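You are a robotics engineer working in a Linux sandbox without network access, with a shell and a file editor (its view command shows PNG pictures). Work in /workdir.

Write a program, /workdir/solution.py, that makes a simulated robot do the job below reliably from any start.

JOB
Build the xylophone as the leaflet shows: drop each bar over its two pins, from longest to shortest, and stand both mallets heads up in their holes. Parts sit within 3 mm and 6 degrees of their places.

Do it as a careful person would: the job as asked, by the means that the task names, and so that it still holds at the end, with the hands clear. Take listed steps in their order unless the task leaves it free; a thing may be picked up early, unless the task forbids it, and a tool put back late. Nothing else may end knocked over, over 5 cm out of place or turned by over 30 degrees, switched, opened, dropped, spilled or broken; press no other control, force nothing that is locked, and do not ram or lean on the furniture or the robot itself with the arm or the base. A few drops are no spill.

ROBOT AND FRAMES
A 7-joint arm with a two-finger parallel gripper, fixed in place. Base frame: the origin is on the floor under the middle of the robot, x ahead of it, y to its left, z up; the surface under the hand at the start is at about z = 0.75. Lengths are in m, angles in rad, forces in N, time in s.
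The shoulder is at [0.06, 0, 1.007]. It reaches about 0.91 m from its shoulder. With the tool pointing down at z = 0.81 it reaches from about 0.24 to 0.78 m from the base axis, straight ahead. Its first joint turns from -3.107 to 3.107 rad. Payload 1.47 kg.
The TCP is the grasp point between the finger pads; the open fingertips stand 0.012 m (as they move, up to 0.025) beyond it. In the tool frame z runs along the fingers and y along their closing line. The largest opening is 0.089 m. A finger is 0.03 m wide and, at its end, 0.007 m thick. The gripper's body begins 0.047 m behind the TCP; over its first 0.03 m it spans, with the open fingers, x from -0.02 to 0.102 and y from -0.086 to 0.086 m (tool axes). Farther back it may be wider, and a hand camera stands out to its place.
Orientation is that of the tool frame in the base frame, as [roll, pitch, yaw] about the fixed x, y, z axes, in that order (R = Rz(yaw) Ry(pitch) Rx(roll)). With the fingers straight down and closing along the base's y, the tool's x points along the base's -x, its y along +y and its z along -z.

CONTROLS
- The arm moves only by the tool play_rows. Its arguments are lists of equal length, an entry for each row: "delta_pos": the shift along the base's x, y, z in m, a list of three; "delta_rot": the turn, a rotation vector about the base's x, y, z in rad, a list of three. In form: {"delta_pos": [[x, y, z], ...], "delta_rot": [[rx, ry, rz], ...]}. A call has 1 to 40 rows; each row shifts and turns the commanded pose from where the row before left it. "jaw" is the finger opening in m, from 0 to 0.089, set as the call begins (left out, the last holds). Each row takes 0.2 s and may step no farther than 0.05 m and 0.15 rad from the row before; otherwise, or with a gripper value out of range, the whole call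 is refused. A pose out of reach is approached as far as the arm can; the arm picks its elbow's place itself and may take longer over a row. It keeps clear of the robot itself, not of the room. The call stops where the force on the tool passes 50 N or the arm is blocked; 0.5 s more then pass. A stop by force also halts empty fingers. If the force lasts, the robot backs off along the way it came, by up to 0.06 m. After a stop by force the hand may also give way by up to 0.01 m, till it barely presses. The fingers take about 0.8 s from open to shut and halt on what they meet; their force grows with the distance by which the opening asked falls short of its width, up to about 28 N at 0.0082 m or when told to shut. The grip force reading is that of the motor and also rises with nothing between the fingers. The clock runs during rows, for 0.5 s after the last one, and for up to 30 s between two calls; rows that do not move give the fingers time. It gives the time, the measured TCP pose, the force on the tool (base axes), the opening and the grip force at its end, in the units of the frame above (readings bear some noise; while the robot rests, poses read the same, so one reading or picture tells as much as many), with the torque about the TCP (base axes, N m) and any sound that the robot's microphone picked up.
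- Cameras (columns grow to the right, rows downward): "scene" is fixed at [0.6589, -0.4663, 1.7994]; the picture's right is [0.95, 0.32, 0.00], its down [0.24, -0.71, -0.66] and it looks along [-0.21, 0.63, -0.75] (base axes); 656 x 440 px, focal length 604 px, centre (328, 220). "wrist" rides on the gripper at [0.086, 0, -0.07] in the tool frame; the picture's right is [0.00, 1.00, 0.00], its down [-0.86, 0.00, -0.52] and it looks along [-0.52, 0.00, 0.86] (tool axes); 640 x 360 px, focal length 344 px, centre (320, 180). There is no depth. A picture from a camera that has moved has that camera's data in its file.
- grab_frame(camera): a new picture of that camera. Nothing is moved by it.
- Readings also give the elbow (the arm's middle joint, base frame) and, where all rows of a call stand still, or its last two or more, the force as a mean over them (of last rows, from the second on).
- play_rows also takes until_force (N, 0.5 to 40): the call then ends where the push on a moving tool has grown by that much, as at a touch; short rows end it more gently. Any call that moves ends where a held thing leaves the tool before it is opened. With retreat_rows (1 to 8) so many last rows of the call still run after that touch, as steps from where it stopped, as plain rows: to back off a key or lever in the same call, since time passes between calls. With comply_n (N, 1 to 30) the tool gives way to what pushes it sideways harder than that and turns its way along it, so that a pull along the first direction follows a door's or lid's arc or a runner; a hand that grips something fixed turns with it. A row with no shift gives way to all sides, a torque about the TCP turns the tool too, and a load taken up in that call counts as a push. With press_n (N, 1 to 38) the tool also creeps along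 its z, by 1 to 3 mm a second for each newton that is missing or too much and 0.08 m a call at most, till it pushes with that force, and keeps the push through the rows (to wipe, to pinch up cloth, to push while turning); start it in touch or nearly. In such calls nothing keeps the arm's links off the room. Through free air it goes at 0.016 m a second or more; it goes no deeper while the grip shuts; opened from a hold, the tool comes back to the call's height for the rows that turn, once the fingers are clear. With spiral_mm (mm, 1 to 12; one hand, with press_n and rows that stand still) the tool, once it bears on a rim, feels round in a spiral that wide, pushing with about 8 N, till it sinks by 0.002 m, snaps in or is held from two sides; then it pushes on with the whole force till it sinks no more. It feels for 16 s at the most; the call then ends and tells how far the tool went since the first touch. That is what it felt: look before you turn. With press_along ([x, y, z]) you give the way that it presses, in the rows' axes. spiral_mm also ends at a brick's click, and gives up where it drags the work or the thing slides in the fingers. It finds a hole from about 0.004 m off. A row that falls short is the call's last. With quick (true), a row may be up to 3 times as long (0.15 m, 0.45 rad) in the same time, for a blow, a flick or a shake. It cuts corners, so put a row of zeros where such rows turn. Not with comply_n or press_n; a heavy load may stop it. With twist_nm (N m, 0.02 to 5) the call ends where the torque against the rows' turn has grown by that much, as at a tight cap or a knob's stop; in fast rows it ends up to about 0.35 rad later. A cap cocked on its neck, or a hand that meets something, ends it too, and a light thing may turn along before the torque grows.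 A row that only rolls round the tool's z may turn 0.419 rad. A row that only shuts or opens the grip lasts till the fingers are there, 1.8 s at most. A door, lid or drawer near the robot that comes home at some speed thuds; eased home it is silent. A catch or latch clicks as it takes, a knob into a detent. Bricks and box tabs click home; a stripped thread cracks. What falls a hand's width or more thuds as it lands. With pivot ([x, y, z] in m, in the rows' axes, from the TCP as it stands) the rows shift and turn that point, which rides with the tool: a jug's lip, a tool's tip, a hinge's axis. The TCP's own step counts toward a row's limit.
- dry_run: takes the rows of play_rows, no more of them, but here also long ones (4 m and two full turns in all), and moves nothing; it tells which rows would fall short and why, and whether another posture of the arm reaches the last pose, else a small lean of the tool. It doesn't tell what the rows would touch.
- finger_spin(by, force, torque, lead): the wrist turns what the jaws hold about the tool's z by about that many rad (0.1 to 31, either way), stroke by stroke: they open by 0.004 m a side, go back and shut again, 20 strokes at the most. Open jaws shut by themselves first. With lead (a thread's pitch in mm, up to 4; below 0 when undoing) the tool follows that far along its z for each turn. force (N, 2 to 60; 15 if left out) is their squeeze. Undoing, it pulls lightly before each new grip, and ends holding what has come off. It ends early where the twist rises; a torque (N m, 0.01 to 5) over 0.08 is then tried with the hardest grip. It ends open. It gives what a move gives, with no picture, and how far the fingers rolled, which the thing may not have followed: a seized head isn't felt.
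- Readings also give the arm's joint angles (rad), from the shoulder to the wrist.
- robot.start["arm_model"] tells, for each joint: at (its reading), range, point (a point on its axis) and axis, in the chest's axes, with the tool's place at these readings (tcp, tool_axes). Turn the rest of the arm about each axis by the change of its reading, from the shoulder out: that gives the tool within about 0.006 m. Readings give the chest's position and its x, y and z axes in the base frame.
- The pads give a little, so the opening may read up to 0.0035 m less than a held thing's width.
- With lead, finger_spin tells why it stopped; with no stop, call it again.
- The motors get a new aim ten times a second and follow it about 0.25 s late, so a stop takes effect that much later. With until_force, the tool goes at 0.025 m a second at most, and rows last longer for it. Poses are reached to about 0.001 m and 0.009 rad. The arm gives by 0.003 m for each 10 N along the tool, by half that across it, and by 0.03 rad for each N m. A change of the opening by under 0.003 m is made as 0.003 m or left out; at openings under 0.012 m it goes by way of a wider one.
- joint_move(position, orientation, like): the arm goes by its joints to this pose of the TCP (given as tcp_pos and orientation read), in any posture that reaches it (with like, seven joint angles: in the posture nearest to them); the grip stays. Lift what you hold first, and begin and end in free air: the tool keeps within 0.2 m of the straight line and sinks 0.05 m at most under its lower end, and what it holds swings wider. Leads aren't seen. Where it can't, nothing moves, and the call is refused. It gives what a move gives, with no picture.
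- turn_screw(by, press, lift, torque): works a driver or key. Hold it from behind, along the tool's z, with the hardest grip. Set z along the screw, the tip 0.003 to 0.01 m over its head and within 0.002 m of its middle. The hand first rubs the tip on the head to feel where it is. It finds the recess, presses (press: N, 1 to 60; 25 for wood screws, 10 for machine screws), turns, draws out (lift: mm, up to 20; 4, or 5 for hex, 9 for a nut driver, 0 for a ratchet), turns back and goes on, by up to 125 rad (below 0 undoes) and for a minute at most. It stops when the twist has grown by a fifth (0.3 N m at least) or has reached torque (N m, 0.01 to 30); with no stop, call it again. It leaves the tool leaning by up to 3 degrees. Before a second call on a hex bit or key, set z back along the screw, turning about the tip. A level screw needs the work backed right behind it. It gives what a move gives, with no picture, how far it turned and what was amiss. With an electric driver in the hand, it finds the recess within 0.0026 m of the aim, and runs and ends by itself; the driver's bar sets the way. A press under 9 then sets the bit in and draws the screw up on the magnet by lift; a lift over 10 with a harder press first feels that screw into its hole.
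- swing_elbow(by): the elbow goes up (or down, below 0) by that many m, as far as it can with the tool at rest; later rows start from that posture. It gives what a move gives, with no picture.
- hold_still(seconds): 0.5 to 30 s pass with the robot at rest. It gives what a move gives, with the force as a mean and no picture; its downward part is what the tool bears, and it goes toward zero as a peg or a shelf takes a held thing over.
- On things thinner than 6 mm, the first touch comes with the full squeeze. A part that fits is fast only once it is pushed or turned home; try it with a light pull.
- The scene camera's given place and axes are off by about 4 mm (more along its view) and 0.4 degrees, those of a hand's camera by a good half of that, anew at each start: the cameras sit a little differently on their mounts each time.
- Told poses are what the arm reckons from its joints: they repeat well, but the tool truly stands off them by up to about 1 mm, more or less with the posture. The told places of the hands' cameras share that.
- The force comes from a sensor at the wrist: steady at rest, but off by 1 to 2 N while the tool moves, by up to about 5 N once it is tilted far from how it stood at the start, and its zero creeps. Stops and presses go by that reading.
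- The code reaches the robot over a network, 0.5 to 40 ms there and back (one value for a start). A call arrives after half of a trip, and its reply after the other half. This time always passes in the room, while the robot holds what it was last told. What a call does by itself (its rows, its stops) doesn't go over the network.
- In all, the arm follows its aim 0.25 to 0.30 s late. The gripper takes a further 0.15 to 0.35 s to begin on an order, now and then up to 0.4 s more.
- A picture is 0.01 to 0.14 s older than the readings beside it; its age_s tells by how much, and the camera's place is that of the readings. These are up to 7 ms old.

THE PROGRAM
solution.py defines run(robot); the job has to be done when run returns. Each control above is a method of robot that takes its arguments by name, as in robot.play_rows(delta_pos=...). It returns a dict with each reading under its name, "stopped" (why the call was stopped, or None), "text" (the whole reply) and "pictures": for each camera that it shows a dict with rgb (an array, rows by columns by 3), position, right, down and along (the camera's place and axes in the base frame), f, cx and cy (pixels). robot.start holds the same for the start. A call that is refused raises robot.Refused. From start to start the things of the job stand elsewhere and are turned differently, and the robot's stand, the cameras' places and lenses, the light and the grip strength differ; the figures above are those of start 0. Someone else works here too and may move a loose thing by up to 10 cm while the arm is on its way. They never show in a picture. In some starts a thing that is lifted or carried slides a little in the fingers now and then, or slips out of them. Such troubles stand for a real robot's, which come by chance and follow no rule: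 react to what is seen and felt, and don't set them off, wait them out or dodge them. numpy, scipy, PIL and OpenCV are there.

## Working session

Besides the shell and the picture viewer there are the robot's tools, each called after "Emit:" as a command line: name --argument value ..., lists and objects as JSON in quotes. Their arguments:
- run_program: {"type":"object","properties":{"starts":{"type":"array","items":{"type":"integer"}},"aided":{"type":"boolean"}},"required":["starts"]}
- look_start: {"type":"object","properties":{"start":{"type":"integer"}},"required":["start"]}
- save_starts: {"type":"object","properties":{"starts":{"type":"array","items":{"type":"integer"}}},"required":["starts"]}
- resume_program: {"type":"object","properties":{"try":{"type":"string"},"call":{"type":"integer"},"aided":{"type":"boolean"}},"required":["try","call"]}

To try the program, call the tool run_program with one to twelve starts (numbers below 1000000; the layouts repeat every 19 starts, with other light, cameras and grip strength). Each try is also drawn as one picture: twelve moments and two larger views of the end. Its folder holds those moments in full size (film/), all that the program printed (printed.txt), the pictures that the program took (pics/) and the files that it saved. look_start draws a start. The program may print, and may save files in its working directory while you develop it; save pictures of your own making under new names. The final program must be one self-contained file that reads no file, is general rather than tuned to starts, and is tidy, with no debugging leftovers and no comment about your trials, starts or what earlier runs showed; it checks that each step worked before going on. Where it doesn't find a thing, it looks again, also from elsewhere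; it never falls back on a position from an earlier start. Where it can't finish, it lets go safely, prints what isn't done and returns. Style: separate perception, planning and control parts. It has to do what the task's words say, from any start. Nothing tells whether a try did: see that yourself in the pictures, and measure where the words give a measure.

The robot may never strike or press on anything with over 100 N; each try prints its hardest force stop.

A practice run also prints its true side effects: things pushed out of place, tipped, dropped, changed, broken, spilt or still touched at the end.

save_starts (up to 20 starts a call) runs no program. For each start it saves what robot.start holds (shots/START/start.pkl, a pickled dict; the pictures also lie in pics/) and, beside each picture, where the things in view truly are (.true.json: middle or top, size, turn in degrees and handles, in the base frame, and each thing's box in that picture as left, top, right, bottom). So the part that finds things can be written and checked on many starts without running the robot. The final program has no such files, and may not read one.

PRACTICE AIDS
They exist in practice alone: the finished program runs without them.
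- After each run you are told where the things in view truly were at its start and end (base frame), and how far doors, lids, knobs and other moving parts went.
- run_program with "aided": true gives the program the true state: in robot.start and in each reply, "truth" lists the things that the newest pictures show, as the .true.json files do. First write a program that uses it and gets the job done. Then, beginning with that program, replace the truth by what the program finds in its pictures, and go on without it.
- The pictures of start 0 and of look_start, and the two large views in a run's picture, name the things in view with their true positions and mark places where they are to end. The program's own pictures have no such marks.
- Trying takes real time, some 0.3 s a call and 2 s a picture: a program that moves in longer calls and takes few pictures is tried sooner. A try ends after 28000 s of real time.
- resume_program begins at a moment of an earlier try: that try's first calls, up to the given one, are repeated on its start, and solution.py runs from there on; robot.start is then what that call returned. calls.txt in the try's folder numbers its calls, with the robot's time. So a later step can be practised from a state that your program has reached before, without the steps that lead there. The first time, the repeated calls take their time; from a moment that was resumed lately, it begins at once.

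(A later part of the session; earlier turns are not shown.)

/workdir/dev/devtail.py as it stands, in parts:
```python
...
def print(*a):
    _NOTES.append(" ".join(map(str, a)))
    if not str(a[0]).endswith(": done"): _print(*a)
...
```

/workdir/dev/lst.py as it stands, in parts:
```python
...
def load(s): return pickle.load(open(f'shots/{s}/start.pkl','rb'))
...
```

Emit:
run_program --starts '[3,1,2,6]'

```text
start 3: the program ran to its end; ended at 1804 s after 895 calls; force stops 0; side effects: none; picture: runs/011_start3/film.png
truly, at the start (base frame, m): xylophone frame middle [0.055, 0.46, 0.782], turned 88.0 degrees; red bar middle [-0.252, 0.451, 0.771], turned -2.0 degrees; orange bar middle [0.336, 0.437, 0.771], turned 15.0 degrees; yellow bar middle [-0.358, 0.455, 0.771], turned -2.0 degrees; green bar middle [0.438, 0.464, 0.771], turned 15.0 degrees; teal bar middle [-0.199, 0.449, 0.771], turned -2.0 degrees; blue bar middle [0.284, 0.423, 0.771], turned 15.0 degrees; purple bar middle [-0.305, 0.453, 0.771], turned -2.0 degrees; pink bar middle [0.387, 0.45, 0.771], turned 15.0 degrees; mallet middle [-0.286, 0.33, 0.774], turned 88.0 degrees; mallet middle [0.39, 0.324, 0.774], turned 105.0 degrees; bar board middle [0.369, 0.416, 0.762], turned 15.0 degrees; red plug middle [0.541, 0.561, 0.757], turned 180.0 degrees
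truly, at the end (base frame, m): xylophone frame middle [0.055, 0.46, 0.782], turned 87.0 degrees; red bar middle [0.048, 0.3, 0.801], turned 87.0 degrees; orange bar middle [0.05, 0.34, 0.801], turned 86.0 degrees; yellow bar middle [0.051, 0.381, 0.801], turned 88.0 degrees; green bar middle [0.054, 0.42, 0.801], turned 88.0 degrees; teal bar middle [0.055, 0.46, 0.801], turned 87.0 degrees; blue bar middle [0.058, 0.5, 0.801], turned 87.0 degrees; purple bar middle [0.059, 0.541, 0.801], turned 87.0 degrees; pink bar middle [0.06, 0.58, 0.801], turned 87.0 degrees; mallet middle [0.04, 0.638, 0.847], turned -144.0 degrees; mallet middle [0.089, 0.633, 0.847], turned -29.0 degrees; bar board middle [-0.28, 0.424, 0.762], turned -2.0 degrees; orange t-shirt middle [-0.269, 0.685, 0.784], its own corners (two of the hem, then the upper outer ends) [[-0.273, 0.764, 0.751], [-0.261, 0.694, 0.751], [-0.363, 0.631, 0.751], [-0.207, 0.738, 0.751]], the middle of its top edge [-0.28, 0.604, 0.76], 17% lying open
mallet 1: the arm fell short (out of reach)
mallet 2: the frame isn't to be seen
mallet 2: it doesn't stand in its hole
mallet 2: the frame isn't to be seen
mallet 2: the frame isn't to be seen
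The xylophone is built.

start 1: the program ran to its end; ended at 1233 s after 708 calls; force stops 0; side effects: none; picture: runs/011_start1/film.png
truly, at the start (base frame, m): xylophone frame middle [0.372, 0.37, 0.782], turned -57.0 degrees; red bar middle [0.171, 0.604, 0.771], turned -45.0 degrees; orange bar middle [0.604, 0.171, 0.771], turned -45.0 degrees; yellow bar middle [0.096, 0.679, 0.771], turned -45.0 degrees; green bar middle [0.754, 0.133, 0.764], turned -12.0 degrees; teal bar middle [0.208, 0.567, 0.771], turned -45.0 degrees; blue bar middle [0.567, 0.208, 0.771], turned -45.0 degrees; purple bar middle [0.133, 0.642, 0.771], turned -45.0 degrees; pink bar middle [0.642, 0.133, 0.771], turned -45.0 degrees; mallet middle [0.063, 0.539, 0.774], turned 45.0 degrees; mallet middle [0.534, 0.068, 0.774], turned 45.0 degrees
truly, at the end (base frame, m): xylophone frame middle [0.372, 0.37, 0.782], turned -57.0 degrees; red bar middle [0.283, 0.503, 0.801], turned -56.0 degrees; orange bar middle [0.306, 0.469, 0.801], turned -58.0 degrees; yellow bar middle [0.327, 0.437, 0.801], turned -57.0 degrees; green bar middle [0.35, 0.404, 0.801], turned -56.0 degrees; teal bar middle [0.372, 0.369, 0.801], turned -57.0 degrees; blue bar middle [0.394, 0.336, 0.801], turned -57.0 degrees; purple bar middle [0.416, 0.303, 0.801], turned -56.0 degrees; pink bar middle [0.438, 0.27, 0.801], turned -57.0 degrees; mallet middle [0.49, 0.238, 0.847], turned -55.0 degrees; mallet middle [0.447, 0.21, 0.847], turned -94.0 degrees
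mallet 2: the frame isn't where it was seen
mallet 2: the frame isn't where it was seen
mallet 2: the frame isn't where it was seen
mallet 2: the frame isn't where it was seen
mallet 2: it has shifted too far in the fingers
The xylophone is built.

start 2: the program ran to its end; ended at 1513 s after 746 calls; force stops 0; side effects: none; picture: runs/011_start2/film.png
truly, at the start (base frame, m): xylophone frame middle [0.381, 0.32, 0.782], turned -68.0 degrees; red bar middle [0.171, 0.534, 0.771], turned -45.0 degrees; orange bar middle [0.614, 0.115, 0.771], turned -48.0 degrees; yellow bar middle [0.096, 0.608, 0.771], turned -45.0 degrees; green bar middle [0.729, 0.04, 0.767], turned -26.0 degrees; teal bar middle [0.208, 0.496, 0.771], turned -45.0 degrees; blue bar middle [0.579, 0.155, 0.771], turned -48.0 degrees; purple bar middle [0.133, 0.571, 0.771], turned -45.0 degrees; pink bar middle [0.649, 0.075, 0.771], turned -48.0 degrees; mallet middle [0.063, 0.468, 0.774], turned 45.0 degrees; mallet middle [0.538, 0.016, 0.774], turned 42.0 degrees; bar board middle [0.132, 0.532, 0.762], turned -45.0 degrees; orange t-shirt middle [0.329, 0.71, 0.784], its own corners (two of the hem, then the upper outer ends) [[0.382, 0.769, 0.751], [0.341, 0.71, 0.751], [0.225, 0.739, 0.751], [0.411, 0.704, 0.751]], the middle of its top edge [0.264, 0.661, 0.76], 17% lying open; xylophone leaflet middle [0.686, 0.501, 0.883], turned -35.0 degrees
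truly, at the end (base frame, m): xylophone frame middle [0.381, 0.32, 0.782], turned -68.0 degrees; red bar middle [0.321, 0.469, 0.801], turned -69.0 degrees; orange bar middle [0.336, 0.431, 0.801], turned -67.0 degrees; yellow bar middle [0.351, 0.395, 0.801], turned -68.0 degrees; green bar middle [0.366, 0.357, 0.801], turned -69.0 degrees; teal bar middle [0.381, 0.32, 0.801], turned -68.0 degrees; blue bar middle [0.396, 0.283, 0.801], turned -68.0 degrees; purple bar middle [0.411, 0.246, 0.801], turned -69.0 degrees; pink bar middle [0.426, 0.209, 0.801], turned -68.0 degrees; mallet middle [0.469, 0.169, 0.847], turned -57.0 degrees; mallet middle [0.421, 0.148, 0.847], turned 133.0 degrees
looking it over: the frame isn't to be seen
looking it over: the frame isn't to be seen
looking it over: the frame isn't to be seen
looking it over: the frame isn't to be seen
looking it over: the frame isn't to be seen
looking it over: the frame isn't to be seen
The xylophone is built.

start 6: the program ran to its end; ended at 1564 s after 771 calls; force stops 0; side effects: none; picture: runs/011_start6/film.png
truly, at the start (base frame, m): xylophone frame middle [0.4, 0.344, 0.782], turned -42.0 degrees; red bar middle [0.241, 0.604, 0.771], turned -45.0 degrees; orange bar middle [0.675, 0.171, 0.771], turned -45.0 degrees; yellow bar middle [0.167, 0.679, 0.771], turned -45.0 degrees; green bar middle [0.75, 0.096, 0.771], turned -45.0 degrees; teal bar middle [0.279, 0.567, 0.771], turned -45.0 degrees; blue bar middle [0.649, 0.266, 0.763], turned -44.0 degrees; purple bar middle [0.204, 0.642, 0.771], turned -45.0 degrees; pink bar middle [0.712, 0.133, 0.771], turned -45.0 degrees; mallet middle [0.134, 0.539, 0.774], turned 45.0 degrees; mallet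 middle [0.605, 0.068, 0.774], turned 45.0 degrees; bar board middle [0.674, 0.132, 0.762], turned -45.0 degrees
truly, at the end (base frame, m): xylophone frame middle [0.4, 0.344, 0.782], turned -42.0 degrees; red bar middle [0.281, 0.451, 0.801], turned -42.0 degrees; orange bar middle [0.311, 0.424, 0.801], turned -43.0 degrees; yellow bar middle [0.34, 0.398, 0.801], turned -42.0 degrees; green bar middle [0.37, 0.371, 0.801], turned -42.0 degrees; teal bar middle [0.399, 0.344, 0.801], turned -43.0 degrees; blue bar middle [0.429, 0.317, 0.801], turned -42.0 degrees; purple bar middle [0.459, 0.29, 0.801], turned -42.0 degrees; pink bar middle [0.488, 0.264, 0.801], turned -43.0 degrees; mallet middle [0.512, 0.208, 0.847], turned -101.0 degrees; mallet middle [0.546, 0.246, 0.847], turned 114.0 degrees
truly, parts that move: synthesizer tune knob turns from 0 (shut) to 270 (open) degrees: 135 at the start, 135 to 135 on the way, 135 at the end
mallet 2: the frame isn't where it was seen
looking it over: the frame isn't to be seen
looking it over: the frame isn't to be seen
looking it over: the frame isn't to be seen
looking it over: the frame isn't to be seen
looking it over: the frame isn't to be seen
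looking it over: the frame isn't to be seen
The xylophone is built.
```

```bash
cd /workdir; cut -c1-200 runs/011_start1/notes.txt | head -150
```

```text
   #16/p6 calibrated [0.3722 0.3708 0.7500 yaw -56.3 pitch 0.0 roll 0.0] mm[-0.8, -0.1, 6.1] deg[-0.3, -0.1, -0.0] [0.9041, 0.8843, 0.7464, 0.8157]
finding the frame: done
   #26/p10 measure red bar [0.1708, 0.6056, 0.774] 1.0500 [0.1709 0.6055 0.7772 yaw -134.8 pitch 0.0 roll 3.1]
   #32/p12 measure red bar [0.1709, 0.6055, 0.7772] 0.8850 [0.1710 0.6056 0.7768 yaw -134.8 pitch 0.2 roll 0.1]
   #32/p12 grasp red bar [0.1710 0.6056 0.7768 yaw -134.8 pitch 0.2 roll 0.1] [45.1939, -0.1574, -0.0511] 0.0400 [0.1654, 0.6, 0.7908]
   #35/p13 pre mm[0.3, 0.2, -0.1] deg[-0.0, 0.1, -0.0] all=1.00 end=1.00 hole=1.00 side=1.00
   #38/p13 gripped 0.0282 mm[-0.0, 0.2, -0.0] deg[-0.0, 0.0, 0.0]
   #39/p13 place [33.6886, 0.0758, -0.0089]
   #42/p14 held mm[0.2, 0.0, 0.0] deg[0.0, -0.0, 0.1] all=1.00 hole=1.00 side=1.00
   #42/p14 track mm[-0.4, 0.4, -0.4] deg[0.0, 0.0, 0.0] all=0.75 felt=0.83 pin=0.75 plate=0.63
   #43/p14 lowered [-0.0001, -0.0002, -0.0008] 0.0075 [0.3, 0.0, -0.4]
   #45/p15 down mm[0.0, -0.1, 0.1] deg[-0.0, -0.0, -0.0]
   #50/p16 track mm[-0.1, 0.1, 0.3] deg[-0.0, 0.0, 0.1] all=0.70 felt=0.72 pin=0.78 plate=0.59
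   #50/p16 in place red bar mm[-0.1, 0.3, 0.2] deg[0.0, -0.2, 0.4] all=1.00 end=1.00 hole=1.00 side=1.00
red bar: done
   #60/p20 measure orange bar [0.6048, 0.1713, 0.774] 1.0500 [0.6050 0.1712 0.7774 yaw -134.9 pitch 0.2 roll -2.1]
   #66/p22 measure orange bar [0.605, 0.1712, 0.7774] 0.8850 [0.6052 0.1712 0.7773 yaw -134.8 pitch 0.0 roll 0.1]
   #66/p22 grasp orange bar [0.6052 0.1712 0.7773 yaw -134.8 pitch 0.0 roll 0.1] [45.1793, -0.0385, -0.121] 0.0400 [0.5996, 0.1655, 0.7913]
   #69/p23 pre mm[0.2, -0.3, -0.2] deg[-0.0, 0.1, 0.0] all=1.00 end=1.00 hole=1.00 side=1.00
   #72/p23 gripped 0.0282 mm[0.0, 0.2, -0.0] deg[-0.1, -0.0, -0.1]
   #73/p23 place [33.7473, -0.0717, 0.0241]
   #76/p24 held mm[-0.1, 0.2, -0.5] deg[-0.0, -0.2, 0.1] all=0.99 hole=1.00 side=0.98
   #76/p24 track mm[0.6, -0.2, -0.3] deg[-0.0, -0.0, -0.1] all=0.72 felt=0.76 pin=0.82 plate=0.60
   #77/p24 lowered [-0.0002, -0.0004, -0.0002] 0.0073 [0.2, 0.0, -0.1]
   #79/p25 down mm[0.1, 0.1, -0.1] deg[-0.0, -0.0, 0.0]
   #84/p26 track mm[-0.0, 0.3, 0.5] deg[0.0, 0.0, 0.0] all=0.68 felt=0.70 pin=0.83 plate=0.49
   #84/p26 in place orange bar mm[0.1, 0.0, 0.0] deg[0.0, -0.1, -1.2] all=0.98 end=1.00 hole=0.95 side=1.00
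orange bar: done
   #90/p28 measure yellow bar [0.0957, 0.6803, 0.7764] 0.8850 [0.0958 0.6803 0.7768 yaw 45.2 pitch -0.1 roll 0.5]
   #90/p28 grasp yellow bar [0.0958 0.6803 0.7768 yaw 45.2 pitch -0.1 roll 0.5] [45.213, -0.0986, 0.4527] 0.0400 [0.0903, 0.6746, 0.7908]
   #93/p29 pre mm[-0.2, -0.2, 0.1] deg[-0.0, -0.1, -0.0] all=1.00 end=1.00 hole=1.00 side=1.00
   #96/p29 gripped 0.0282 mm[0.0, -0.5, 0.0] deg[-0.2, 0.0, 0.1]
   #97/p29 place [33.6803, -0.0782, 0.0382]
   #100/p30 held mm[0.0, -0.3, -0.0] deg[0.0, 0.2, 0.1] all=1.00 hole=1.00 side=1.00
   #100/p30 track mm[0.3, -0.5, -0.6] deg[-0.0, -0.0, -0.0] all=0.79 felt=0.83 pin=0.95 plate=0.61
   #101/p30 lowered [0.0001, 0.0005, -0.0004] 0.0080 [0.3, -0.1, -0.2]
   #103/p31 down mm[0.1, 0.0, -0.0] deg[0.0, 0.1, 0.0]
   #108/p32 track mm[-0.4, 0.1, 0.1] deg[0.0, 0.0, 0.0] all=0.72 felt=0.79 pin=0.78 plate=0.53
   #108/p32 in place yellow bar mm[0.1, 0.2, 0.5] deg[-0.0, -0.3, 0.1] all=1.00 end=1.00 hole=1.00 side=1.00
yellow bar: done
   #118/p36 measure green bar [0.7554, 0.1331, 0.774] 1.0500 [0.7550 0.1327 0.7702 yaw 77.6 pitch 4.4 roll 4.2]
   #124/p38 measure green bar [0.755, 0.1327, 0.7702] 0.8850 [0.7553 0.1329 0.7696 yaw 77.6 pitch 4.2 roll 4.4]
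   #124/p38 grasp green bar [0.7553 0.1329 0.7696 yaw 77.6 pitch 4.2 roll 4.4] [76.891, 12.78, 4.4756] 0.0400 [0.754, 0.1214, 0.7847]
   #127/p39 pre mm[0.0, 0.1, -0.2] deg[0.1, -0.2, 0.0] all=1.00 end=1.00 hole=1.00 side=1.00
   #130/p39 gripped 0.0285 mm[-0.0, -0.0, 0.0] deg[-0.0, -0.0, -0.2]
   #131/p39 place [33.6622, 8.3414, 0.0373]
   #134/p40 held mm[-0.3, 0.2, -0.4] deg[0.0, 0.3, 0.4] all=0.96 hole=0.93 side=1.00
   #134/p40 track mm[0.0, -0.1, -0.2] deg[-0.0, -0.1, -0.0] all=0.88 felt=0.82 pin=0.98 plate=0.90
   #135/p40 lowered [-0.0, 0.001, -0.0004] 0.0073 [0.2, 0.0, -0.3]
   #137/p41 down mm[-0.0, -0.5, -0.1] deg[0.1, 0.0, -0.0]
   #142/p42 track mm[-0.0, 0.2, 0.4] deg[-0.0, 0.1, 0.0] all=0.78 block=1.00 felt=0.83 pin=0.85 plate=0.57
   #142/p42 in place green bar mm[0.6, 0.0, 0.2] deg[-0.0, -0.2, 0.8] all=1.00 end=1.00 hole=1.00 side=1.00
green bar: done
   #148/p44 measure teal bar [0.2087, 0.5681, 0.7762] 0.8850 [0.2085 0.5680 0.7766 yaw -134.8 pitch 0.1 roll 0.2]
   #148/p44 grasp teal bar [0.2085 0.5680 0.7766 yaw -134.8 pitch 0.1 roll 0.2] [45.2133, -0.087, -0.1631] 0.0400 [0.2029, 0.5623, 0.7906]
   #151/p45 pre mm[0.5, 0.3, 0.1] deg[-0.0, -0.0, -0.0] all=1.00 end=1.00 hole=1.00 side=1.00
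   #154/p45 gripped 0.0282 mm[0.0, -0.1, -0.0] deg[0.2, -0.0, 0.2]
   #155/p45 place [33.6779, 0.1195, 0.0575]
   #158/p46 held mm[0.0, 0.0, 0.2] deg[0.0, -0.1, 0.2] all=0.99 hole=0.97 side=1.00
   #158/p46 track mm[0.3, -0.2, -0.1] deg[0.0, -0.0, -0.0] all=0.85 felt=0.77 pin=0.95
   #159/p46 lowered [-0.0003, 0.0, -0.0002] 0.0084 [0.3, 0.1, -0.4]
   #161/p47 down mm[0.1, -0.2, -0.1] deg[0.0, 0.0, -0.1]
   #166/p48 track mm[0.0, -0.4, -0.3] deg[-0.0, -0.0, 0.0] all=0.85 block=1.00 felt=0.85 pin=0.82 plate=0.40 socket=1.00
   #166/p48 in place teal bar mm[0.0, -0.7, 0.6] deg[-0.0, -0.1, -0.2] all=0.99 end=1.00 hole=0.97 side=1.00
teal bar: done
   #172/p50 measure blue bar [0.5677, 0.2088, 0.777] 0.8850 [0.5677 0.2092 0.7767 yaw -134.8 pitch 0.0 roll 0.4]
   #172/p50 grasp blue bar [0.5677 0.2092 0.7767 yaw -134.8 pitch 0.0 roll 0.4] [45.1703, -0.0115, -0.4267] 0.0400 [0.562, 0.2036, 0.7907]
   #175/p51 pre mm[0.0, 0.4, 0.1] deg[-0.0, -0.1, -0.0] all=1.00 end=1.00 hole=1.00 side=1.00
   #178/p51 gripped 0.0282 mm[0.0, -0.1, 0.0] deg[-0.1, 0.0, 0.1]
   #179/p51 place [33.6701, 0.1118, 0.0237]
   #182/p52 held mm[0.3, -0.2, -0.1] deg[-0.0, -0.0, -0.0] all=0.99 end=1.00 hole=0.97 side=1.00
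   #182/p52 track mm[-0.3, 0.1, 0.3] deg[0.0, 0.0, 0.0] all=0.85 block=1.00 felt=0.63 pin=0.91 socket=1.00
   #183/p52 lowered [0.0002, -0.0001, -0.0001] 0.0082 [0.1, 0.0, -0.3]
   #185/p53 down mm[0.1, 0.5, -0.2] deg[-0.0, -0.0, 0.0]
   #190/p54 track mm[0.2, 0.1, 0.0] deg[0.0, -0.0, 0.0] all=0.91 block=1.00 felt=0.77 pin=0.88 socket=1.00
   #190/p54 in place blue bar mm[0.3, -0.2, 0.2] deg[-0.0, 0.3, -0.4] all=0.99 end=1.00 hole=0.97 side=1.00
blue bar: done
   #196/p56 measure purple bar [0.1336, 0.6428, 0.7764] 0.8850 [0.1334 0.6429 0.7766 yaw 45.2 pitch -0.1 roll 0.2]
   #196/p56 grasp purple bar [0.1334 0.6429 0.7766 yaw 45.2 pitch -0.1 roll 0.2] [45.1914, -0.0899, 0.1909] 0.0400 [0.1279, 0.6373, 0.7906]
   #199/p57 pre mm[-0.4, -0.4, 0.1] deg[-0.0, 0.1, -0.0] all=1.00 end=1.00 hole=1.00 side=1.00
   #202/p57 gripped 0.0282 mm[-0.0, -0.8, 0.0] deg[-0.2, -0.0, -0.2]
   #203/p57 place [33.6999, 0.0508, 0.0529]
   #206/p58 held mm[0.1, -0.0, 0.2] deg[-0.0, 0.1, 0.2] all=1.00 end=1.00 hole=1.00 side=1.00
   #206/p58 track mm[0.1, -0.0, 0.1] deg[-0.0, -0.0, -0.1] all=0.97 block=1.00 felt=0.75 pin=0.94 socket=1.00
   #207/p58 lowered [0.0001, -0.0004, -0.0004] 0.0077 [0.2, 0.3, -0.1]
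   #209/p59 down mm[0.0, 0.2, 0.0] deg[-0.0, 0.0, -0.1]
   #214/p60 track mm[-0.1, 0.1, -0.0] deg[0.0, 0.0, 0.0] all=0.92 block=1.00 felt=0.71 pin=0.88 socket=1.00
   #214/p60 in place purple bar mm[0.1, 0.3, 0.2] deg[0.0, -0.1, 0.4] all=1.00 end=1.00 hole=1.00 side=1.00
purple bar: done
   #220/p62 measure pink bar [0.643, 0.134, 0.7763] 0.8850 [0.6426 0.1338 0.7769 yaw -134.8 pitch 0.0 roll 0.4]
   #220/p62 grasp pink bar [0.6426 0.1338 0.7769 yaw -134.8 pitch 0.0 roll 0.4] [45.172, -0.0247, -0.3896] 0.0400 [0.6369, 0.1282, 0.791]
   #223/p63 pre mm[0.3, 0.2, -0.1] deg[-0.0, 0.0, -0.1] all=1.00 end=1.00 hole=1.00 side=1.00
   #226/p63 gripped 0.0282 mm[-0.0, 0.5, 0.0] deg[0.3, -0.0, 0.2]
   #227/p63 place [33.6525, 0.058, 0.0393]
   #230/p64 held mm[-0.1, -0.0, -0.1] deg[-0.1, -0.4, 0.2] all=1.00 end=1.00 hole=1.00 side=1.00
   #230/p64 track mm[0.1, -0.2, 0.0] deg[-0.0, -0.0, -0.0] all=0.97 block=1.00 pin=0.88 socket=1.00
   #231/p64 lowered [0.0006, -0.0002, -0.0004] 0.0083 [0.2, 0.1, 0.2]
   #233/p65 down mm[0.1, 0.0, 0.2] deg[-0.0, 0.0, -0.0]
   #238/p66 track mm[0.1, -0.2, -0.0] deg[0.0, 0.0, -0.0] all=0.93 block=0.99 felt=0.38 pin=0.83 socket=1.00
   #238/p66 in place pink bar mm[0.4, 0.8, 0.4] deg[0.0, 0.0, -0.1] all=0.98 end=1.00 hole=0.95 side=1.00
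pink bar: done
   #248/p70 measure mallet [0.5348, 0.0678, 0.7742] 1.0500 [0.4744 0.1277 0.7743 yaw 135.2 pitch 0.3 roll 0.0]
   #254/p72 measure mallet [0.5347, 0.0678, 0.7738] 0.8850 [0.4746 0.1277 0.7742 yaw 135.2 pitch 0.3 roll -0.0]
   #254/p72 grasp mallet [0.4746 0.1277 0.7742 yaw 135.2 pitch 0.3 roll -0.0] [135.2301, 46.1172, -0.0] 0.0260 [0.5446, 0.0582, 0.7869]
   #257/p73 pre mm[0.5, -0.2, 0.2] deg[-0.0, 0.1, -0.1] all=0.98 head=0.75 shaft=1.00 tip=1.00
   #260/p73 gripped 0.0099 mm[-0.0, 0.9, 0.0] deg[0.1, -0.0, 0.1]
   #261/p73 place [-86.4114, -44.3131, -0.0207]
   #265/p74 held mm[-0.4, -0.3, -0.2] deg[-0.0, -0.0, 0.1] all=0.96 shaft=0.95 tip=1.00
   #265/p74 track mm[0.3, 0.3, -0.1] deg[0.0, -0.1, 0.0] all=1.00 block=1.00 pin=1.00 plate=1.00 socket=1.00
   #265/p74 place [-86.3957, -44.2338, -0.022]
   #268/p75 held mm[-0.3, 0.0, -0.1] deg[-0.0, -0.0, -0.0] all=1.00 shaft=1.00 tip=1.00
   #268/p75 track mm[-0.4, -0.0, 0.1] deg[0.0, 0.1, 0.0] all=1.00 block=1.00 pin=1.00 socket=1.00
   #269/p75 lowered [0.0004, -0.0003, 0.0] [0.4, 0.0, 1.4]
   #273/p76 track mm[0.0, -0.3, -0.0] deg[-0.0, 0.0, 0.0] all=0.99 block=1.00 pin=1.00 socket=1.00
   #274/p76 in place mallet mm[-0.3, 0.1, -0.2] deg[0.0, -1.4, -0.8] all=0.96 head=0.92 shaft=0.97
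mallet 1: done
   #284/p80 measure mallet [0.0626, 0.5391, 0.773] 1.0500 [0.0027 0.5998 0.7750 yaw 135.3 pitch 0.2 roll -0.0]
   #290/p82 measure mallet [0.0631, 0.54, 0.7747] 0.9700 [0.0029 0.5997 0.7747 yaw 135.2 pitch 0.2 roll 0.0]
   #290/p82 grasp mallet [0.0029 0.5997 0.7747 yaw 135.2 pitch 0.2 roll 0.0] [135.2227, 46.0088, -0.0] 0.0260 [0.0729, 0.5302, 0.7875]
   #293/p83 pre mm[-0.4, -0.4, 0.1] deg[-0.0, 0.1, -0.1] all=0.97 head=1.00 shaft=0.99 tip=0.75
   #296/p83 gripped 0.0099 mm[-0.0, 0.5, -0.0] deg[-0.1, 0.0, 0.2]
   #297/p83 place [103.6444, -44.1394, -0.0188]
   #300/p84 held mm[0.2, 0.1, -0.0] deg[-0.0, -0.0, 0.1] all=0.94 shaft=0.93 tip=1.00
   #300/p84 track None all=0.40 block=1.00
   #303/p85 place [103.4922, -44.1433, -0.1633]
   #306/p86 held mm[0.0, 0.3, -0.1] deg[0.0, -0.0, 0.1] all=0.90 shaft=0.88 tip=1.00
   #306/p86 track None all=0.30 block=0.75
   #309/p87 place [103.2759, -44.1927, -0.3673]
   #312/p88 held mm[0.2, -0.5, 0.0] deg[0.0, -0.0, -0.0] all=0.90 shaft=0.88 tip=1.00
   #312/p88 track None all=0.43 block=1.00
mallet 2: the frame isn't where it was seen
   #331/p93 track mm[-0.3, 0.2, 0.3] deg[0.0, -0.0, 0.1] all=0.94 block=1.00 felt=0.80 pin=0.91 socket=1.00
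   #331/p93 in place mallet mm[3.2, 0.0, -0.0] deg[-0.0, -0.7, 1.0] all=0.44 head=0.25 shaft=0.50
   #334/p94 track mm[0.3, -0.2, -0.2] deg[0.0, 0.0, -0.1] all=0.83 block=1.00 felt=0.81 pin=0.83 plate=0.63 socket=1.00
   #334/p94 in place mallet mm[-0.6, 0.2, 0.0] deg[0.0, 0.8, 1.2] all=0.31 head=0.25 shaft=0.33
   #337/p95 track mm[-0.3, -0.4, -0.0] deg[0.0, -0.0, -0.1] all=0.90 block=1.00 felt=0.64 pin=0.83 plate=1.00
   #337/p95 in place mallet mm[0.0, 0.0, 0.0] deg[0.0, 0.0, 0.0] all=0.00
   #346/p98 measure mallet [0.201, 0.3688, 0.762] 1.0500 [0.1578 0.4440 0.7557 yaw 119.8 pitch -2.4 roll 0.0]
   #352/p100 measure mallet [0.2, 0.3704, 0.7593] 0.9700 [0.1577 0.4442 0.7556 yaw 119.8 pitch -2.3 roll 0.0]
   #352/p100 grasp mallet [0.1577 0.4442 0.7556 yaw 119.8 pitch -2.3 roll 0.0] [119.8011, 37.8518, -0.0] 0.0260 [0.2079, 0.3567, 0.7794]
   #355/p101 pre mm[-0.4, -0.2, 0.0] deg[-0.0, -0.0, -0.0] all=1.00 head=1.00 shaft=1.00 tip=1.00
   #358/p101 gripped 0.0099 mm[0.0, 0.1, -0.0] deg[-0.1, -0.0, -0.0]
   #359/p101 place [113.5167, -49.8611, -0.0108]
   #362/p102 held mm[-0.0, -0.2, 0.0] deg[0.0, -0.0, 0.1] all=1.00 shaft=1.00 tip=1.00
   #362/p102 track None all=0.00
   #365/p103 place [113.3666, -49.8538, -0.1847]
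   #368/p104 held mm[0.3, 0.5, 0.1] deg[0.0, -0.0, 0.0] all=1.00 shaft=1.00 tip=1.00
   #368/p104 track None all=0.00
   #371/p105 place [113.4822, -49.8549, -0.2256]
   #374/p106 held mm[0.0, -0.3, 0.1] deg[0.0, 0.0, -0.0] all=1.00 shaft=1.00 tip=1.00
```

View /workdir/runs/011_start3/film.png

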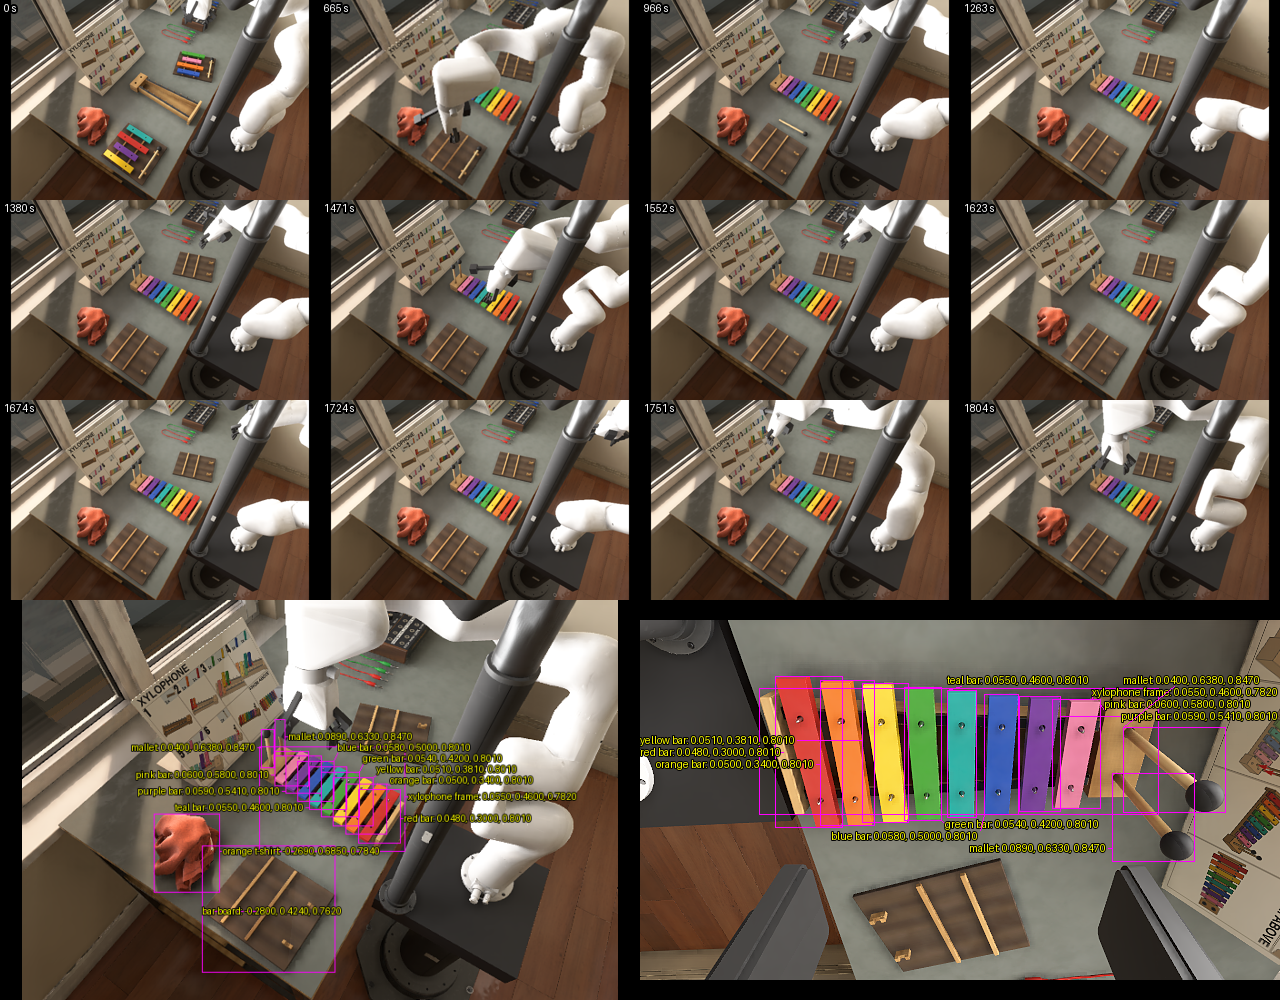

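```bash
cd /workdir && for s in 3 2 6 1; do echo "=== $s"; awk '/pink bar: done/{f=1} f' runs/011_start$s/notes.txt | grep -v "measure\| pre \|gripped\| place \[" | cut -c1-170 | head -42; done
```

```text
=== 3
pink bar: done
   #264/p68 grasp mallet [0.3072 0.3028 0.7756 yaw -165.2 pitch 0.4 roll 0.0] [-165.1586, 46.2358, 0.0] 0.0260 [0.4026, 0.3281, 0.7881]
   #274/p70 held mm[7.0, -1.0, -3.2] deg[-0.0, 2.5, -0.2] all=1.00 shaft=1.00 tip=1.00
   #274/p70 track None all=0.07 block=0.33
   #290/p77 elbow 0.0238 0.0000
   #301/p81 held mm[0.8, 0.5, 0.4] deg[0.0, 0.1, 0.1] all=0.93 shaft=0.93 tip=0.88
   #301/p81 track mm[-1.1, -0.8, -0.3] deg[-0.0, 0.0, -0.1] all=1.00 block=1.00 socket=1.00
   #302/p81 ROBOT out of reach, approached as far as the arm can: row 11 (row 11: the arm is stretched; short by 0.001 m and 0.122 rad) [1.223, 1.037, 0.131, 0.365, 0.597
mallet 1: the arm fell short (out of reach)
   #310/p82 elbow 0.0183 0.0000
   #319/p85 elbow -0.0092 0.0000
   #334/p91 track mm[0.0, -0.6, 0.1] deg[0.0, -0.0, -0.0] all=0.83 block=1.00 felt=0.72 pin=0.81 plate=0.62 socket=1.00
   #334/p91 in place mallet mm[4.3, 0.2, 0.1] deg[0.0, -1.9, -1.0] all=0.20 head=0.25 shaft=0.19
   #337/p92 track mm[0.3, -0.1, 0.0] deg[0.0, 0.0, 0.1] all=0.85 felt=0.47 pin=0.89 plate=0.99
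   #337/p92 in place mallet mm[0.0, 0.0, 0.0] deg[0.0, 0.0, 0.0] all=0.00
   #340/p93 track mm[0.3, 0.0, 0.3] deg[0.0, -0.0, 0.1] all=0.81 block=1.00 felt=0.81 pin=0.78 plate=0.54 socket=1.00
   #340/p93 in place mallet mm[1.2, -0.1, 0.0] deg[0.0, -0.7, 0.3] all=0.22 head=0.29 shaft=0.19
   #355/p98 grasp mallet [0.1905 0.4857 0.7544 yaw 104.4 pitch -2.6 roll 0.0] [104.3568, 37.4839, -0.0] 0.0260 [0.2155, 0.3877, 0.7795]
   #363/p99 elbow -0.0023 0.0000
   #367/p100 held mm[-0.6, -1.0, -0.1] deg[-0.0, -0.0, -0.3] all=0.94 shaft=0.93 tip=1.00
   #367/p100 track mm[-0.3, 0.6, -0.3] deg[0.0, 0.0, 0.1] all=1.00 block=1.00 socket=1.00
   #370/p101 held mm[0.1, -0.2, -0.0] deg[0.0, -0.0, -0.0] all=0.94 shaft=0.93 tip=1.00
   #370/p101 track mm[-0.3, 0.3, -0.0] deg[0.0, 0.0, -0.1] all=0.99 block=1.00 socket=1.00
   #371/p101 lowered [0.0006, 0.0002, -0.0002] [0.3, 0.4, 0.6]
   #375/p102 track mm[0.1, -0.2, 0.2] deg[0.0, -0.0, -0.0] all=0.95 block=1.00 pin=0.70 socket=1.00
   #376/p102 in place mallet mm[-0.7, 0.4, -0.4] deg[-0.0, 0.7, -0.7] all=1.00 head=1.00 shaft=1.00
mallet 1: done
   #378/p103 elbow -0.0137 0.1797
   #386/p105 elbow 0.1817 0.1499
   #394/p107 elbow 0.1428 0.1799
   #398/p108 grasp mallet [-0.3710 0.3346 0.7786 yaw 177.2 pitch 1.8 roll 0.0] [169.2885, 35.3564, 14.092] 0.0260 [-0.2747, 0.333, 0.7911]
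   #406/p109 elbow 0.1728 0.1502
   #410/p110 held mm[-1.1, -1.3, -0.6] deg[0.0, -0.2, -0.1] all=0.92 shaft=0.91 tip=1.00
   #410/p110 track None all=0.13 block=0.57
   #411/p110 elbow 0.1378 0.0000
   #417/p112 elbow 0.1388 0.0000
   #423/p114 elbow 0.1862 0.0000
   #429/p116 elbow 0.1843 0.0000
   #435/p118 elbow 0.1571 0.0000
   #440/p119 elbow 0.1208 0.0000
   #450/p123 elbow 0.1451 0.0000
   #460/p127 elbow 0.0899 0.0000
=== 2
pink bar: done
   #254/p72 grasp mallet [0.4811 0.0804 0.7749 yaw 131.5 pitch 0.5 roll 0.0] [131.4748, 46.3084, -0.0] 0.0260 [0.5464, 0.0065, 0.7873]
   #264/p74 held mm[0.0, 0.5, -0.1] deg[-0.0, -0.0, 0.0] all=0.92 shaft=0.90 tip=1.00
   #264/p74 track mm[0.9, 0.1, 0.4] deg[-0.0, -0.0, 0.0] all=1.00 block=1.00 socket=1.00
   #267/p75 held mm[-0.4, -0.0, -0.1] deg[-0.0, -0.0, 0.1] all=0.94 shaft=0.95 tip=0.88
   #267/p75 track mm[0.4, 0.1, -0.1] deg[0.0, 0.0, 0.0] all=1.00 block=1.00 socket=1.00
   #268/p75 lowered [-0.0004, 0.0, 0.0339] [-0.7, 0.3, -0.9]
   #270/p76 held mm[-0.1, -0.1, -0.2] deg[0.0, -0.0, -0.1] all=0.96 shaft=0.95 tip=1.00
   #275/p77 held mm[1.0, 0.2, -0.1] deg[-0.0, -0.1, -0.1] all=0.94 shaft=0.93 tip=1.00
   #275/p77 track mm[-0.9, 1.2, -0.0] deg[-0.0, -0.0, 0.1] all=1.00 block=1.00 pin=1.00 socket=1.00
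   #276/p77 lowered [0.001, -0.0003, 0.0379] [0.1, -0.5, 0.2]
   #278/p78 held mm[0.2, 0.1, -0.3] deg[-0.0, -0.1, -0.1] all=0.94 shaft=0.93 tip=1.00
   #283/p79 held mm[0.0, 0.2, 0.1] deg[-0.0, 0.0, 0.2] all=0.92 shaft=0.93 tip=0.88
   #283/p79 track mm[0.9, -1.1, -0.1] deg[0.0, 0.0, -0.1] all=0.99 block=1.00 socket=1.00
   #284/p79 lowered [0.0003, -0.0012, 0.0357] [-0.1, 0.4, 0.5]
   #286/p80 held mm[0.1, -0.2, -0.0] deg[0.0, 0.0, 0.0] all=0.94 shaft=0.93 tip=1.00
   #290/p81 held mm[-0.1, -0.1, -0.0] deg[-0.0, -0.0, 0.0] all=0.94 shaft=0.95 tip=0.88
   #290/p81 track mm[-0.0, 0.1, 0.0] deg[0.0, 0.0, 0.0] all=1.00 block=1.00 socket=1.00
   #291/p81 lowered [-0.0003, 0.0002, 0.0001] [0.1, 0.6, -0.2]
   #295/p82 track mm[0.3, -0.3, 0.0] deg[-0.0, -0.0, 0.1] all=1.00 block=1.00 pin=1.00 socket=1.00
   #296/p82 in place mallet mm[-0.6, -0.3, 0.2] deg[0.0, 0.5, -0.2] all=0.99 head=1.00 shaft=0.99
mallet 1: done
   #301/p84 elbow -0.0640 0.0000
   #314/p88 grasp mallet [0.0026 0.5279 0.7731 yaw 135.0 pitch 0.1 roll -0.0] [134.9876, 40.2028, -0.0] 0.0260 [0.0709, 0.4596, 0.7867]
   #325/p90 held mm[0.0, 0.6, 0.0] deg[0.0, 0.0, -0.0] all=1.00 shaft=1.00 tip=1.00
   #325/p90 track mm[-1.4, 1.1, 0.2] deg[-0.0, -0.0, 0.0] all=1.00 block=1.00 pin=1.00 plate=1.00
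   #328/p91 held mm[-0.6, 0.2, -0.1] deg[-0.0, -0.0, -0.0] all=0.98 shaft=0.98 tip=1.00
   #328/p91 track mm[-0.7, 0.0, -0.0] deg[-0.0, -0.0, -0.0] all=0.99 block=1.00 pin=0.96 socket=1.00
   #329/p91 lowered [-0.0004, -0.0007, -0.0005] [-0.1, 0.4, -0.1]
   #333/p92 track mm[0.0, -0.4, -0.1] deg[0.0, 0.0, 0.0] all=0.97 block=1.00 pin=0.92
   #334/p92 in place mallet mm[-0.2, -0.6, 0.1] deg[0.0, -0.8, -0.5] all=0.99 head=1.00 shaft=0.99
mallet 2: done
   #359/p104 elbow 0.0557 0.0000
   #387/p116 elbow -0.0116 0.1503
   #402/p122 elbow 0.1974 0.0000
looking it over: the frame isn't to be seen
   #423/p131 elbow -0.0609 0.0000
   #456/p146 elbow 0.0424 0.1503
looking it over: the frame isn't to be seen
   #478/p155 elbow -0.0705 0.0000
   #523/p176 elbow 0.0293 0.1503
looking it over: the frame isn't to be seen
=== 6
pink bar: done
   #244/p68 grasp mallet [0.0740 0.5993 0.7736 yaw 135.0 pitch 0.3 roll -0.0] [134.9918, 40.3878, -0.0] 0.0260 [0.1423, 0.5309, 0.787]
   #255/p70 held mm[1.0, 0.4, 0.0] deg[-0.0, -0.0, 0.2] all=0.94 shaft=0.93 tip=1.00
   #255/p70 track mm[0.1, 1.6, 0.1] deg[-0.0, -0.1, -0.1] all=0.77 block=1.00 pin=1.00 plate=0.22 socket=1.00
   #258/p71 held mm[-0.2, -0.2, -0.0] deg[-0.0, 0.0, 0.0] all=1.00 shaft=1.00 tip=1.00
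   #258/p71 track mm[-0.5, 0.1, 0.1] deg[0.0, 0.1, 0.0] all=1.00 block=1.00 pin=1.00 socket=1.00
   #259/p71 lowered [0.0005, -0.0004, -0.0005] [-1.1, -1.6, 1.3]
   #263/p72 track mm[0.4, -0.2, -0.1] deg[-0.0, 0.0, -0.0] all=0.97 block=1.00 pin=0.97 socket=1.00
   #264/p72 in place mallet mm[-0.8, 0.3, 0.2] deg[0.0, -0.6, -0.8] all=1.00 head=1.00 shaft=1.00
mallet 1: done
   #280/p78 grasp mallet [0.5458 0.1277 0.7742 yaw 135.0 pitch 0.3 roll 0.0] [134.9886, 40.3656, -0.0] 0.0260 [0.6142, 0.0594, 0.7876]
   #290/p80 held mm[0.2, 0.1, -0.1] deg[0.0, -0.1, 0.2] all=1.00 shaft=1.00 tip=1.00
   #290/p80 track None all=0.00 block=0.00
   #299/p84 elbow -0.0628 0.0000
   #310/p88 held mm[0.1, -0.2, -0.1] deg[-0.0, -0.1, -0.0] all=0.98 shaft=0.98 tip=1.00
   #310/p88 track None all=0.07
   #316/p90 held mm[-0.0, 0.3, -0.0] deg[-0.0, -0.0, 0.0] all=1.00 shaft=1.00 tip=1.00
   #316/p90 track None all=0.00
mallet 2: the frame isn't where it was seen
   #344/p100 track mm[0.2, -2.9, 1.0] deg[0.0, -0.0, 0.7] all=0.88 block=1.00 felt=0.75 pin=0.71 socket=1.00
   #344/p100 in place mallet mm[-0.6, -0.1, 0.0] deg[-0.0, 0.1, -0.2] all=0.39 head=0.54 shaft=0.33
   #347/p101 track mm[0.3, -0.2, -0.9] deg[-0.0, 0.1, 0.2] all=0.90 block=1.00 felt=0.59 pin=0.75 plate=1.00 socket=1.00
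   #347/p101 in place mallet mm[-2.1, -0.0, 0.2] deg[-0.0, 0.8, -1.4] all=0.23 head=0.29 shaft=0.22
   #350/p102 track mm[0.5, 1.0, 0.2] deg[-0.0, -0.0, -0.1] all=0.89 felt=0.83 pin=0.78 plate=1.00
   #350/p102 in place mallet mm[0.0, 0.0, 0.0] deg[0.0, 0.0, 0.0] all=0.00
   #365/p107 grasp mallet [0.6354 0.2658 0.7559 yaw -60.4 pitch -1.9 roll -0.0] [-60.4328, 43.9222, -0.0] 0.0260 [0.5838, 0.3566, 0.7789]
   #376/p109 held mm[-0.6, 0.1, -0.1] deg[-0.0, -0.0, -0.0] all=1.00 shaft=1.00 tip=1.00
   #376/p109 track mm[0.1, -0.7, 0.2] deg[-0.0, -0.0, -0.1] all=0.73 block=1.00
   #379/p110 held mm[-0.0, -0.0, -0.0] deg[-0.0, 0.0, 0.1] all=0.98 shaft=1.00 tip=0.88
   #379/p110 track mm[-0.1, -0.1, -0.1] deg[-0.0, 0.0, 0.0] all=1.00 block=1.00 socket=1.00
   #380/p110 lowered [0.0, -0.0003, 0.0007] [1.4, 0.1, 0.8]
   #384/p111 track mm[-0.5, -0.0, 0.1] deg[0.0, -0.0, 0.0] all=0.96 block=0.94 socket=1.00
   #385/p111 in place mallet mm[0.1, -0.7, -0.1] deg[0.0, 0.7, 0.1] all=0.99 head=1.00 shaft=0.99
mallet 2: done
   #418/p127 elbow -0.0559 0.0000
   #428/p131 elbow 0.0533 0.0000
   #434/p133 elbow 0.0014 0.1503
looking it over: the frame isn't to be seen
   #460/p144 elbow -0.0587 0.0000
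   #498/p162 elbow 0.0209 0.1503
looking it over: the frame isn't to be seen
   #524/p173 elbow -0.0572 0.0000
=== 1
pink bar: done
   #254/p72 grasp mallet [0.4746 0.1277 0.7742 yaw 135.2 pitch 0.3 roll -0.0] [135.2301, 46.1172, -0.0] 0.0260 [0.5446, 0.0582, 0.7869]
   #265/p74 held mm[-0.4, -0.3, -0.2] deg[-0.0, -0.0, 0.1] all=0.96 shaft=0.95 tip=1.00
   #265/p74 track mm[0.3, 0.3, -0.1] deg[0.0, -0.1, 0.0] all=1.00 block=1.00 pin=1.00 plate=1.00 socket=1.00
   #268/p75 held mm[-0.3, 0.0, -0.1] deg[-0.0, -0.0, -0.0] all=1.00 shaft=1.00 tip=1.00
   #268/p75 track mm[-0.4, -0.0, 0.1] deg[0.0, 0.1, 0.0] all=1.00 block=1.00 pin=1.00 socket=1.00
   #269/p75 lowered [0.0004, -0.0003, 0.0] [0.4, 0.0, 1.4]
   #273/p76 track mm[0.0, -0.3, -0.0] deg[-0.0, 0.0, 0.0] all=0.99 block=1.00 pin=1.00 socket=1.00
   #274/p76 in place mallet mm[-0.3, 0.1, -0.2] deg[0.0, -1.4, -0.8] all=0.96 head=0.92 shaft=0.97
mallet 1: done
   #290/p82 grasp mallet [0.0029 0.5997 0.7747 yaw 135.2 pitch 0.2 roll 0.0] [135.2227, 46.0088, -0.0] 0.0260 [0.0729, 0.5302, 0.7875]
   #300/p84 held mm[0.2, 0.1, -0.0] deg[-0.0, -0.0, 0.1] all=0.94 shaft=0.93 tip=1.00
   #300/p84 track None all=0.40 block=1.00
   #306/p86 held mm[0.0, 0.3, -0.1] deg[0.0, -0.0, 0.1] all=0.90 shaft=0.88 tip=1.00
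   #306/p86 track None all=0.30 block=0.75
   #312/p88 held mm[0.2, -0.5, 0.0] deg[0.0, -0.0, -0.0] all=0.90 shaft=0.88 tip=1.00
   #312/p88 track None all=0.43 block=1.00
mallet 2: the frame isn't where it was seen
   #331/p93 track mm[-0.3, 0.2, 0.3] deg[0.0, -0.0, 0.1] all=0.94 block=1.00 felt=0.80 pin=0.91 socket=1.00
   #331/p93 in place mallet mm[3.2, 0.0, -0.0] deg[-0.0, -0.7, 1.0] all=0.44 head=0.25 shaft=0.50
   #334/p94 track mm[0.3, -0.2, -0.2] deg[0.0, 0.0, -0.1] all=0.83 block=1.00 felt=0.81 pin=0.83 plate=0.63 socket=1.00
   #334/p94 in place mallet mm[-0.6, 0.2, 0.0] deg[0.0, 0.8, 1.2] all=0.31 head=0.25 shaft=0.33
   #337/p95 track mm[-0.3, -0.4, -0.0] deg[0.0, -0.0, -0.1] all=0.90 block=1.00 felt=0.64 pin=0.83 plate=1.00
   #337/p95 in place mallet mm[0.0, 0.0, 0.0] deg[0.0, 0.0, 0.0] all=0.00
   #352/p100 grasp mallet [0.1577 0.4442 0.7556 yaw 119.8 pitch -2.3 roll 0.0] [119.8011, 37.8518, -0.0] 0.0260 [0.2079, 0.3567, 0.7794]
   #362/p102 held mm[-0.0, -0.2, 0.0] deg[0.0, -0.0, 0.1] all=1.00 shaft=1.00 tip=1.00
   #362/p102 track None all=0.00
   #368/p104 held mm[0.3, 0.5, 0.1] deg[0.0, -0.0, 0.0] all=1.00 shaft=1.00 tip=1.00
   #368/p104 track None all=0.00
   #374/p106 held mm[0.0, -0.3, 0.1] deg[0.0, 0.0, -0.0] all=1.00 shaft=1.00 tip=1.00
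   #374/p106 track None all=0.00
mallet 2: the frame isn't where it was seen
   #385/p108 elbow -0.0065 0.0000
   #392/p110 track mm[-0.4, -0.4, 0.3] deg[0.0, -0.0, 0.1] all=0.92 block=1.00 felt=0.80 pin=0.87 socket=0.96
   #392/p110 in place mallet mm[3.3, 0.0, -0.1] deg[-0.0, -0.7, 0.9] all=0.39 head=0.29 shaft=0.43
   #395/p111 track mm[0.5, -0.1, -0.1] deg[0.0, 0.0, -0.0] all=0.86 block=1.00 felt=0.80 pin=0.81 plate=0.75 socket=1.00
   #395/p111 in place mallet mm[-0.3, 0.2, -0.0] deg[-0.0, 0.6, 1.2] all=0.30 head=0.25 shaft=0.32
   #398/p112 track mm[-0.1, -0.2, -0.2] deg[-0.0, -0.0, -0.1] all=0.94 felt=0.83 pin=0.84 plate=1.00
   #398/p112 in place mallet mm[0.0, 0.0, 0.0] deg[0.0, 0.0, 0.0] all=0.00
   #413/p117 grasp mallet [0.3707 0.1673 0.7553 yaw -45.0 pitch -2.3 roll -0.0] [-44.9619, 43.5627, -0.0] 0.0260 [0.297, 0.2409, 0.779]
   #424/p119 held mm[0.6, -0.2, 0.2] deg[0.0, 0.0, 0.1] all=0.98 shaft=0.98 tip=1.00
   #424/p119 track None all=0.20 block=1.00
```

```bash
cd /workdir && for s in 3 2 6; do echo "=== $s"; awk '/pink bar: done/{exit} 1' runs/011_start$s/notes.txt | grep "elbow\|ROBOT\|None\|touched\|calibrated" | cut -c1-200; done; python3 - <<'E'
import pickle
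for s in (1,2,3,6):
    st,log=pickle.load(open(f'/workdir/runs/011_start{s}/log.pkl','rb'))
    T=[r.get('time_s') for n,k,r in log if isinstance(r,dict)]
    print(s,[ (i,T[i]) for i in (16,50,84,108,142,238,274) ])
E
```

```text
=== 3
   #16/p6 calibrated [0.0546 0.4595 0.7500 yaw 87.4 pitch 0.0 roll 0.0] mm[-0.6, -0.5, 6.1] deg[-0.0, -0.1, -0.0] [0.8599, 0.8958, 0.9358, 0.7386]
   #18/p7 elbow -0.1105 0.1497
   #54/p17 elbow 0.1100 0.0000
   #89/p26 elbow -0.0128 0.1801
   #115/p32 elbow 0.1250 0.0000
   #141/p38 elbow -0.0232 0.1800
   #156/p41 elbow 0.1698 0.0000
   #169/p44 elbow 0.1603 0.0000
   #195/p50 elbow -0.0015 0.1800
   #210/p53 elbow 0.1460 0.0000
   #223/p56 elbow 0.1407 0.0000
=== 2
   #16/p6 calibrated [0.3800 0.3207 0.7500 yaw -68.2 pitch 0.0 roll -0.0] mm[1.2, -0.1, 1.6] deg[0.0, 0.3, 0.1] [0.8421, 0.8779, 0.911, 0.7649]
=== 6
   #16/p6 calibrated [0.3994 0.3449 0.7500 yaw -42.2 pitch 0.0 roll 0.0] mm[-0.1, -0.2, -4.1] deg[-0.1, -0.1, -0.0] [0.8994, 0.8541, 0.7584, 0.8425]
1 [(16, None), (50, None), (84, 121.5), (108, None), (142, 202.9), (238, None), (274, None)]
2 [(16, None), (50, None), (84, 117.1), (108, None), (142, 195.7), (238, None), (274, None)]
3 [(16, None), (50, 81.2), (84, 126.9), (108, None), (142, 223.2), (238, 375.2), (274, None)]
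6 [(16, None), (50, None), (84, 119.9), (108, 153.4), (142, 199.6), (238, 331.6), (274, 397.7)]
```

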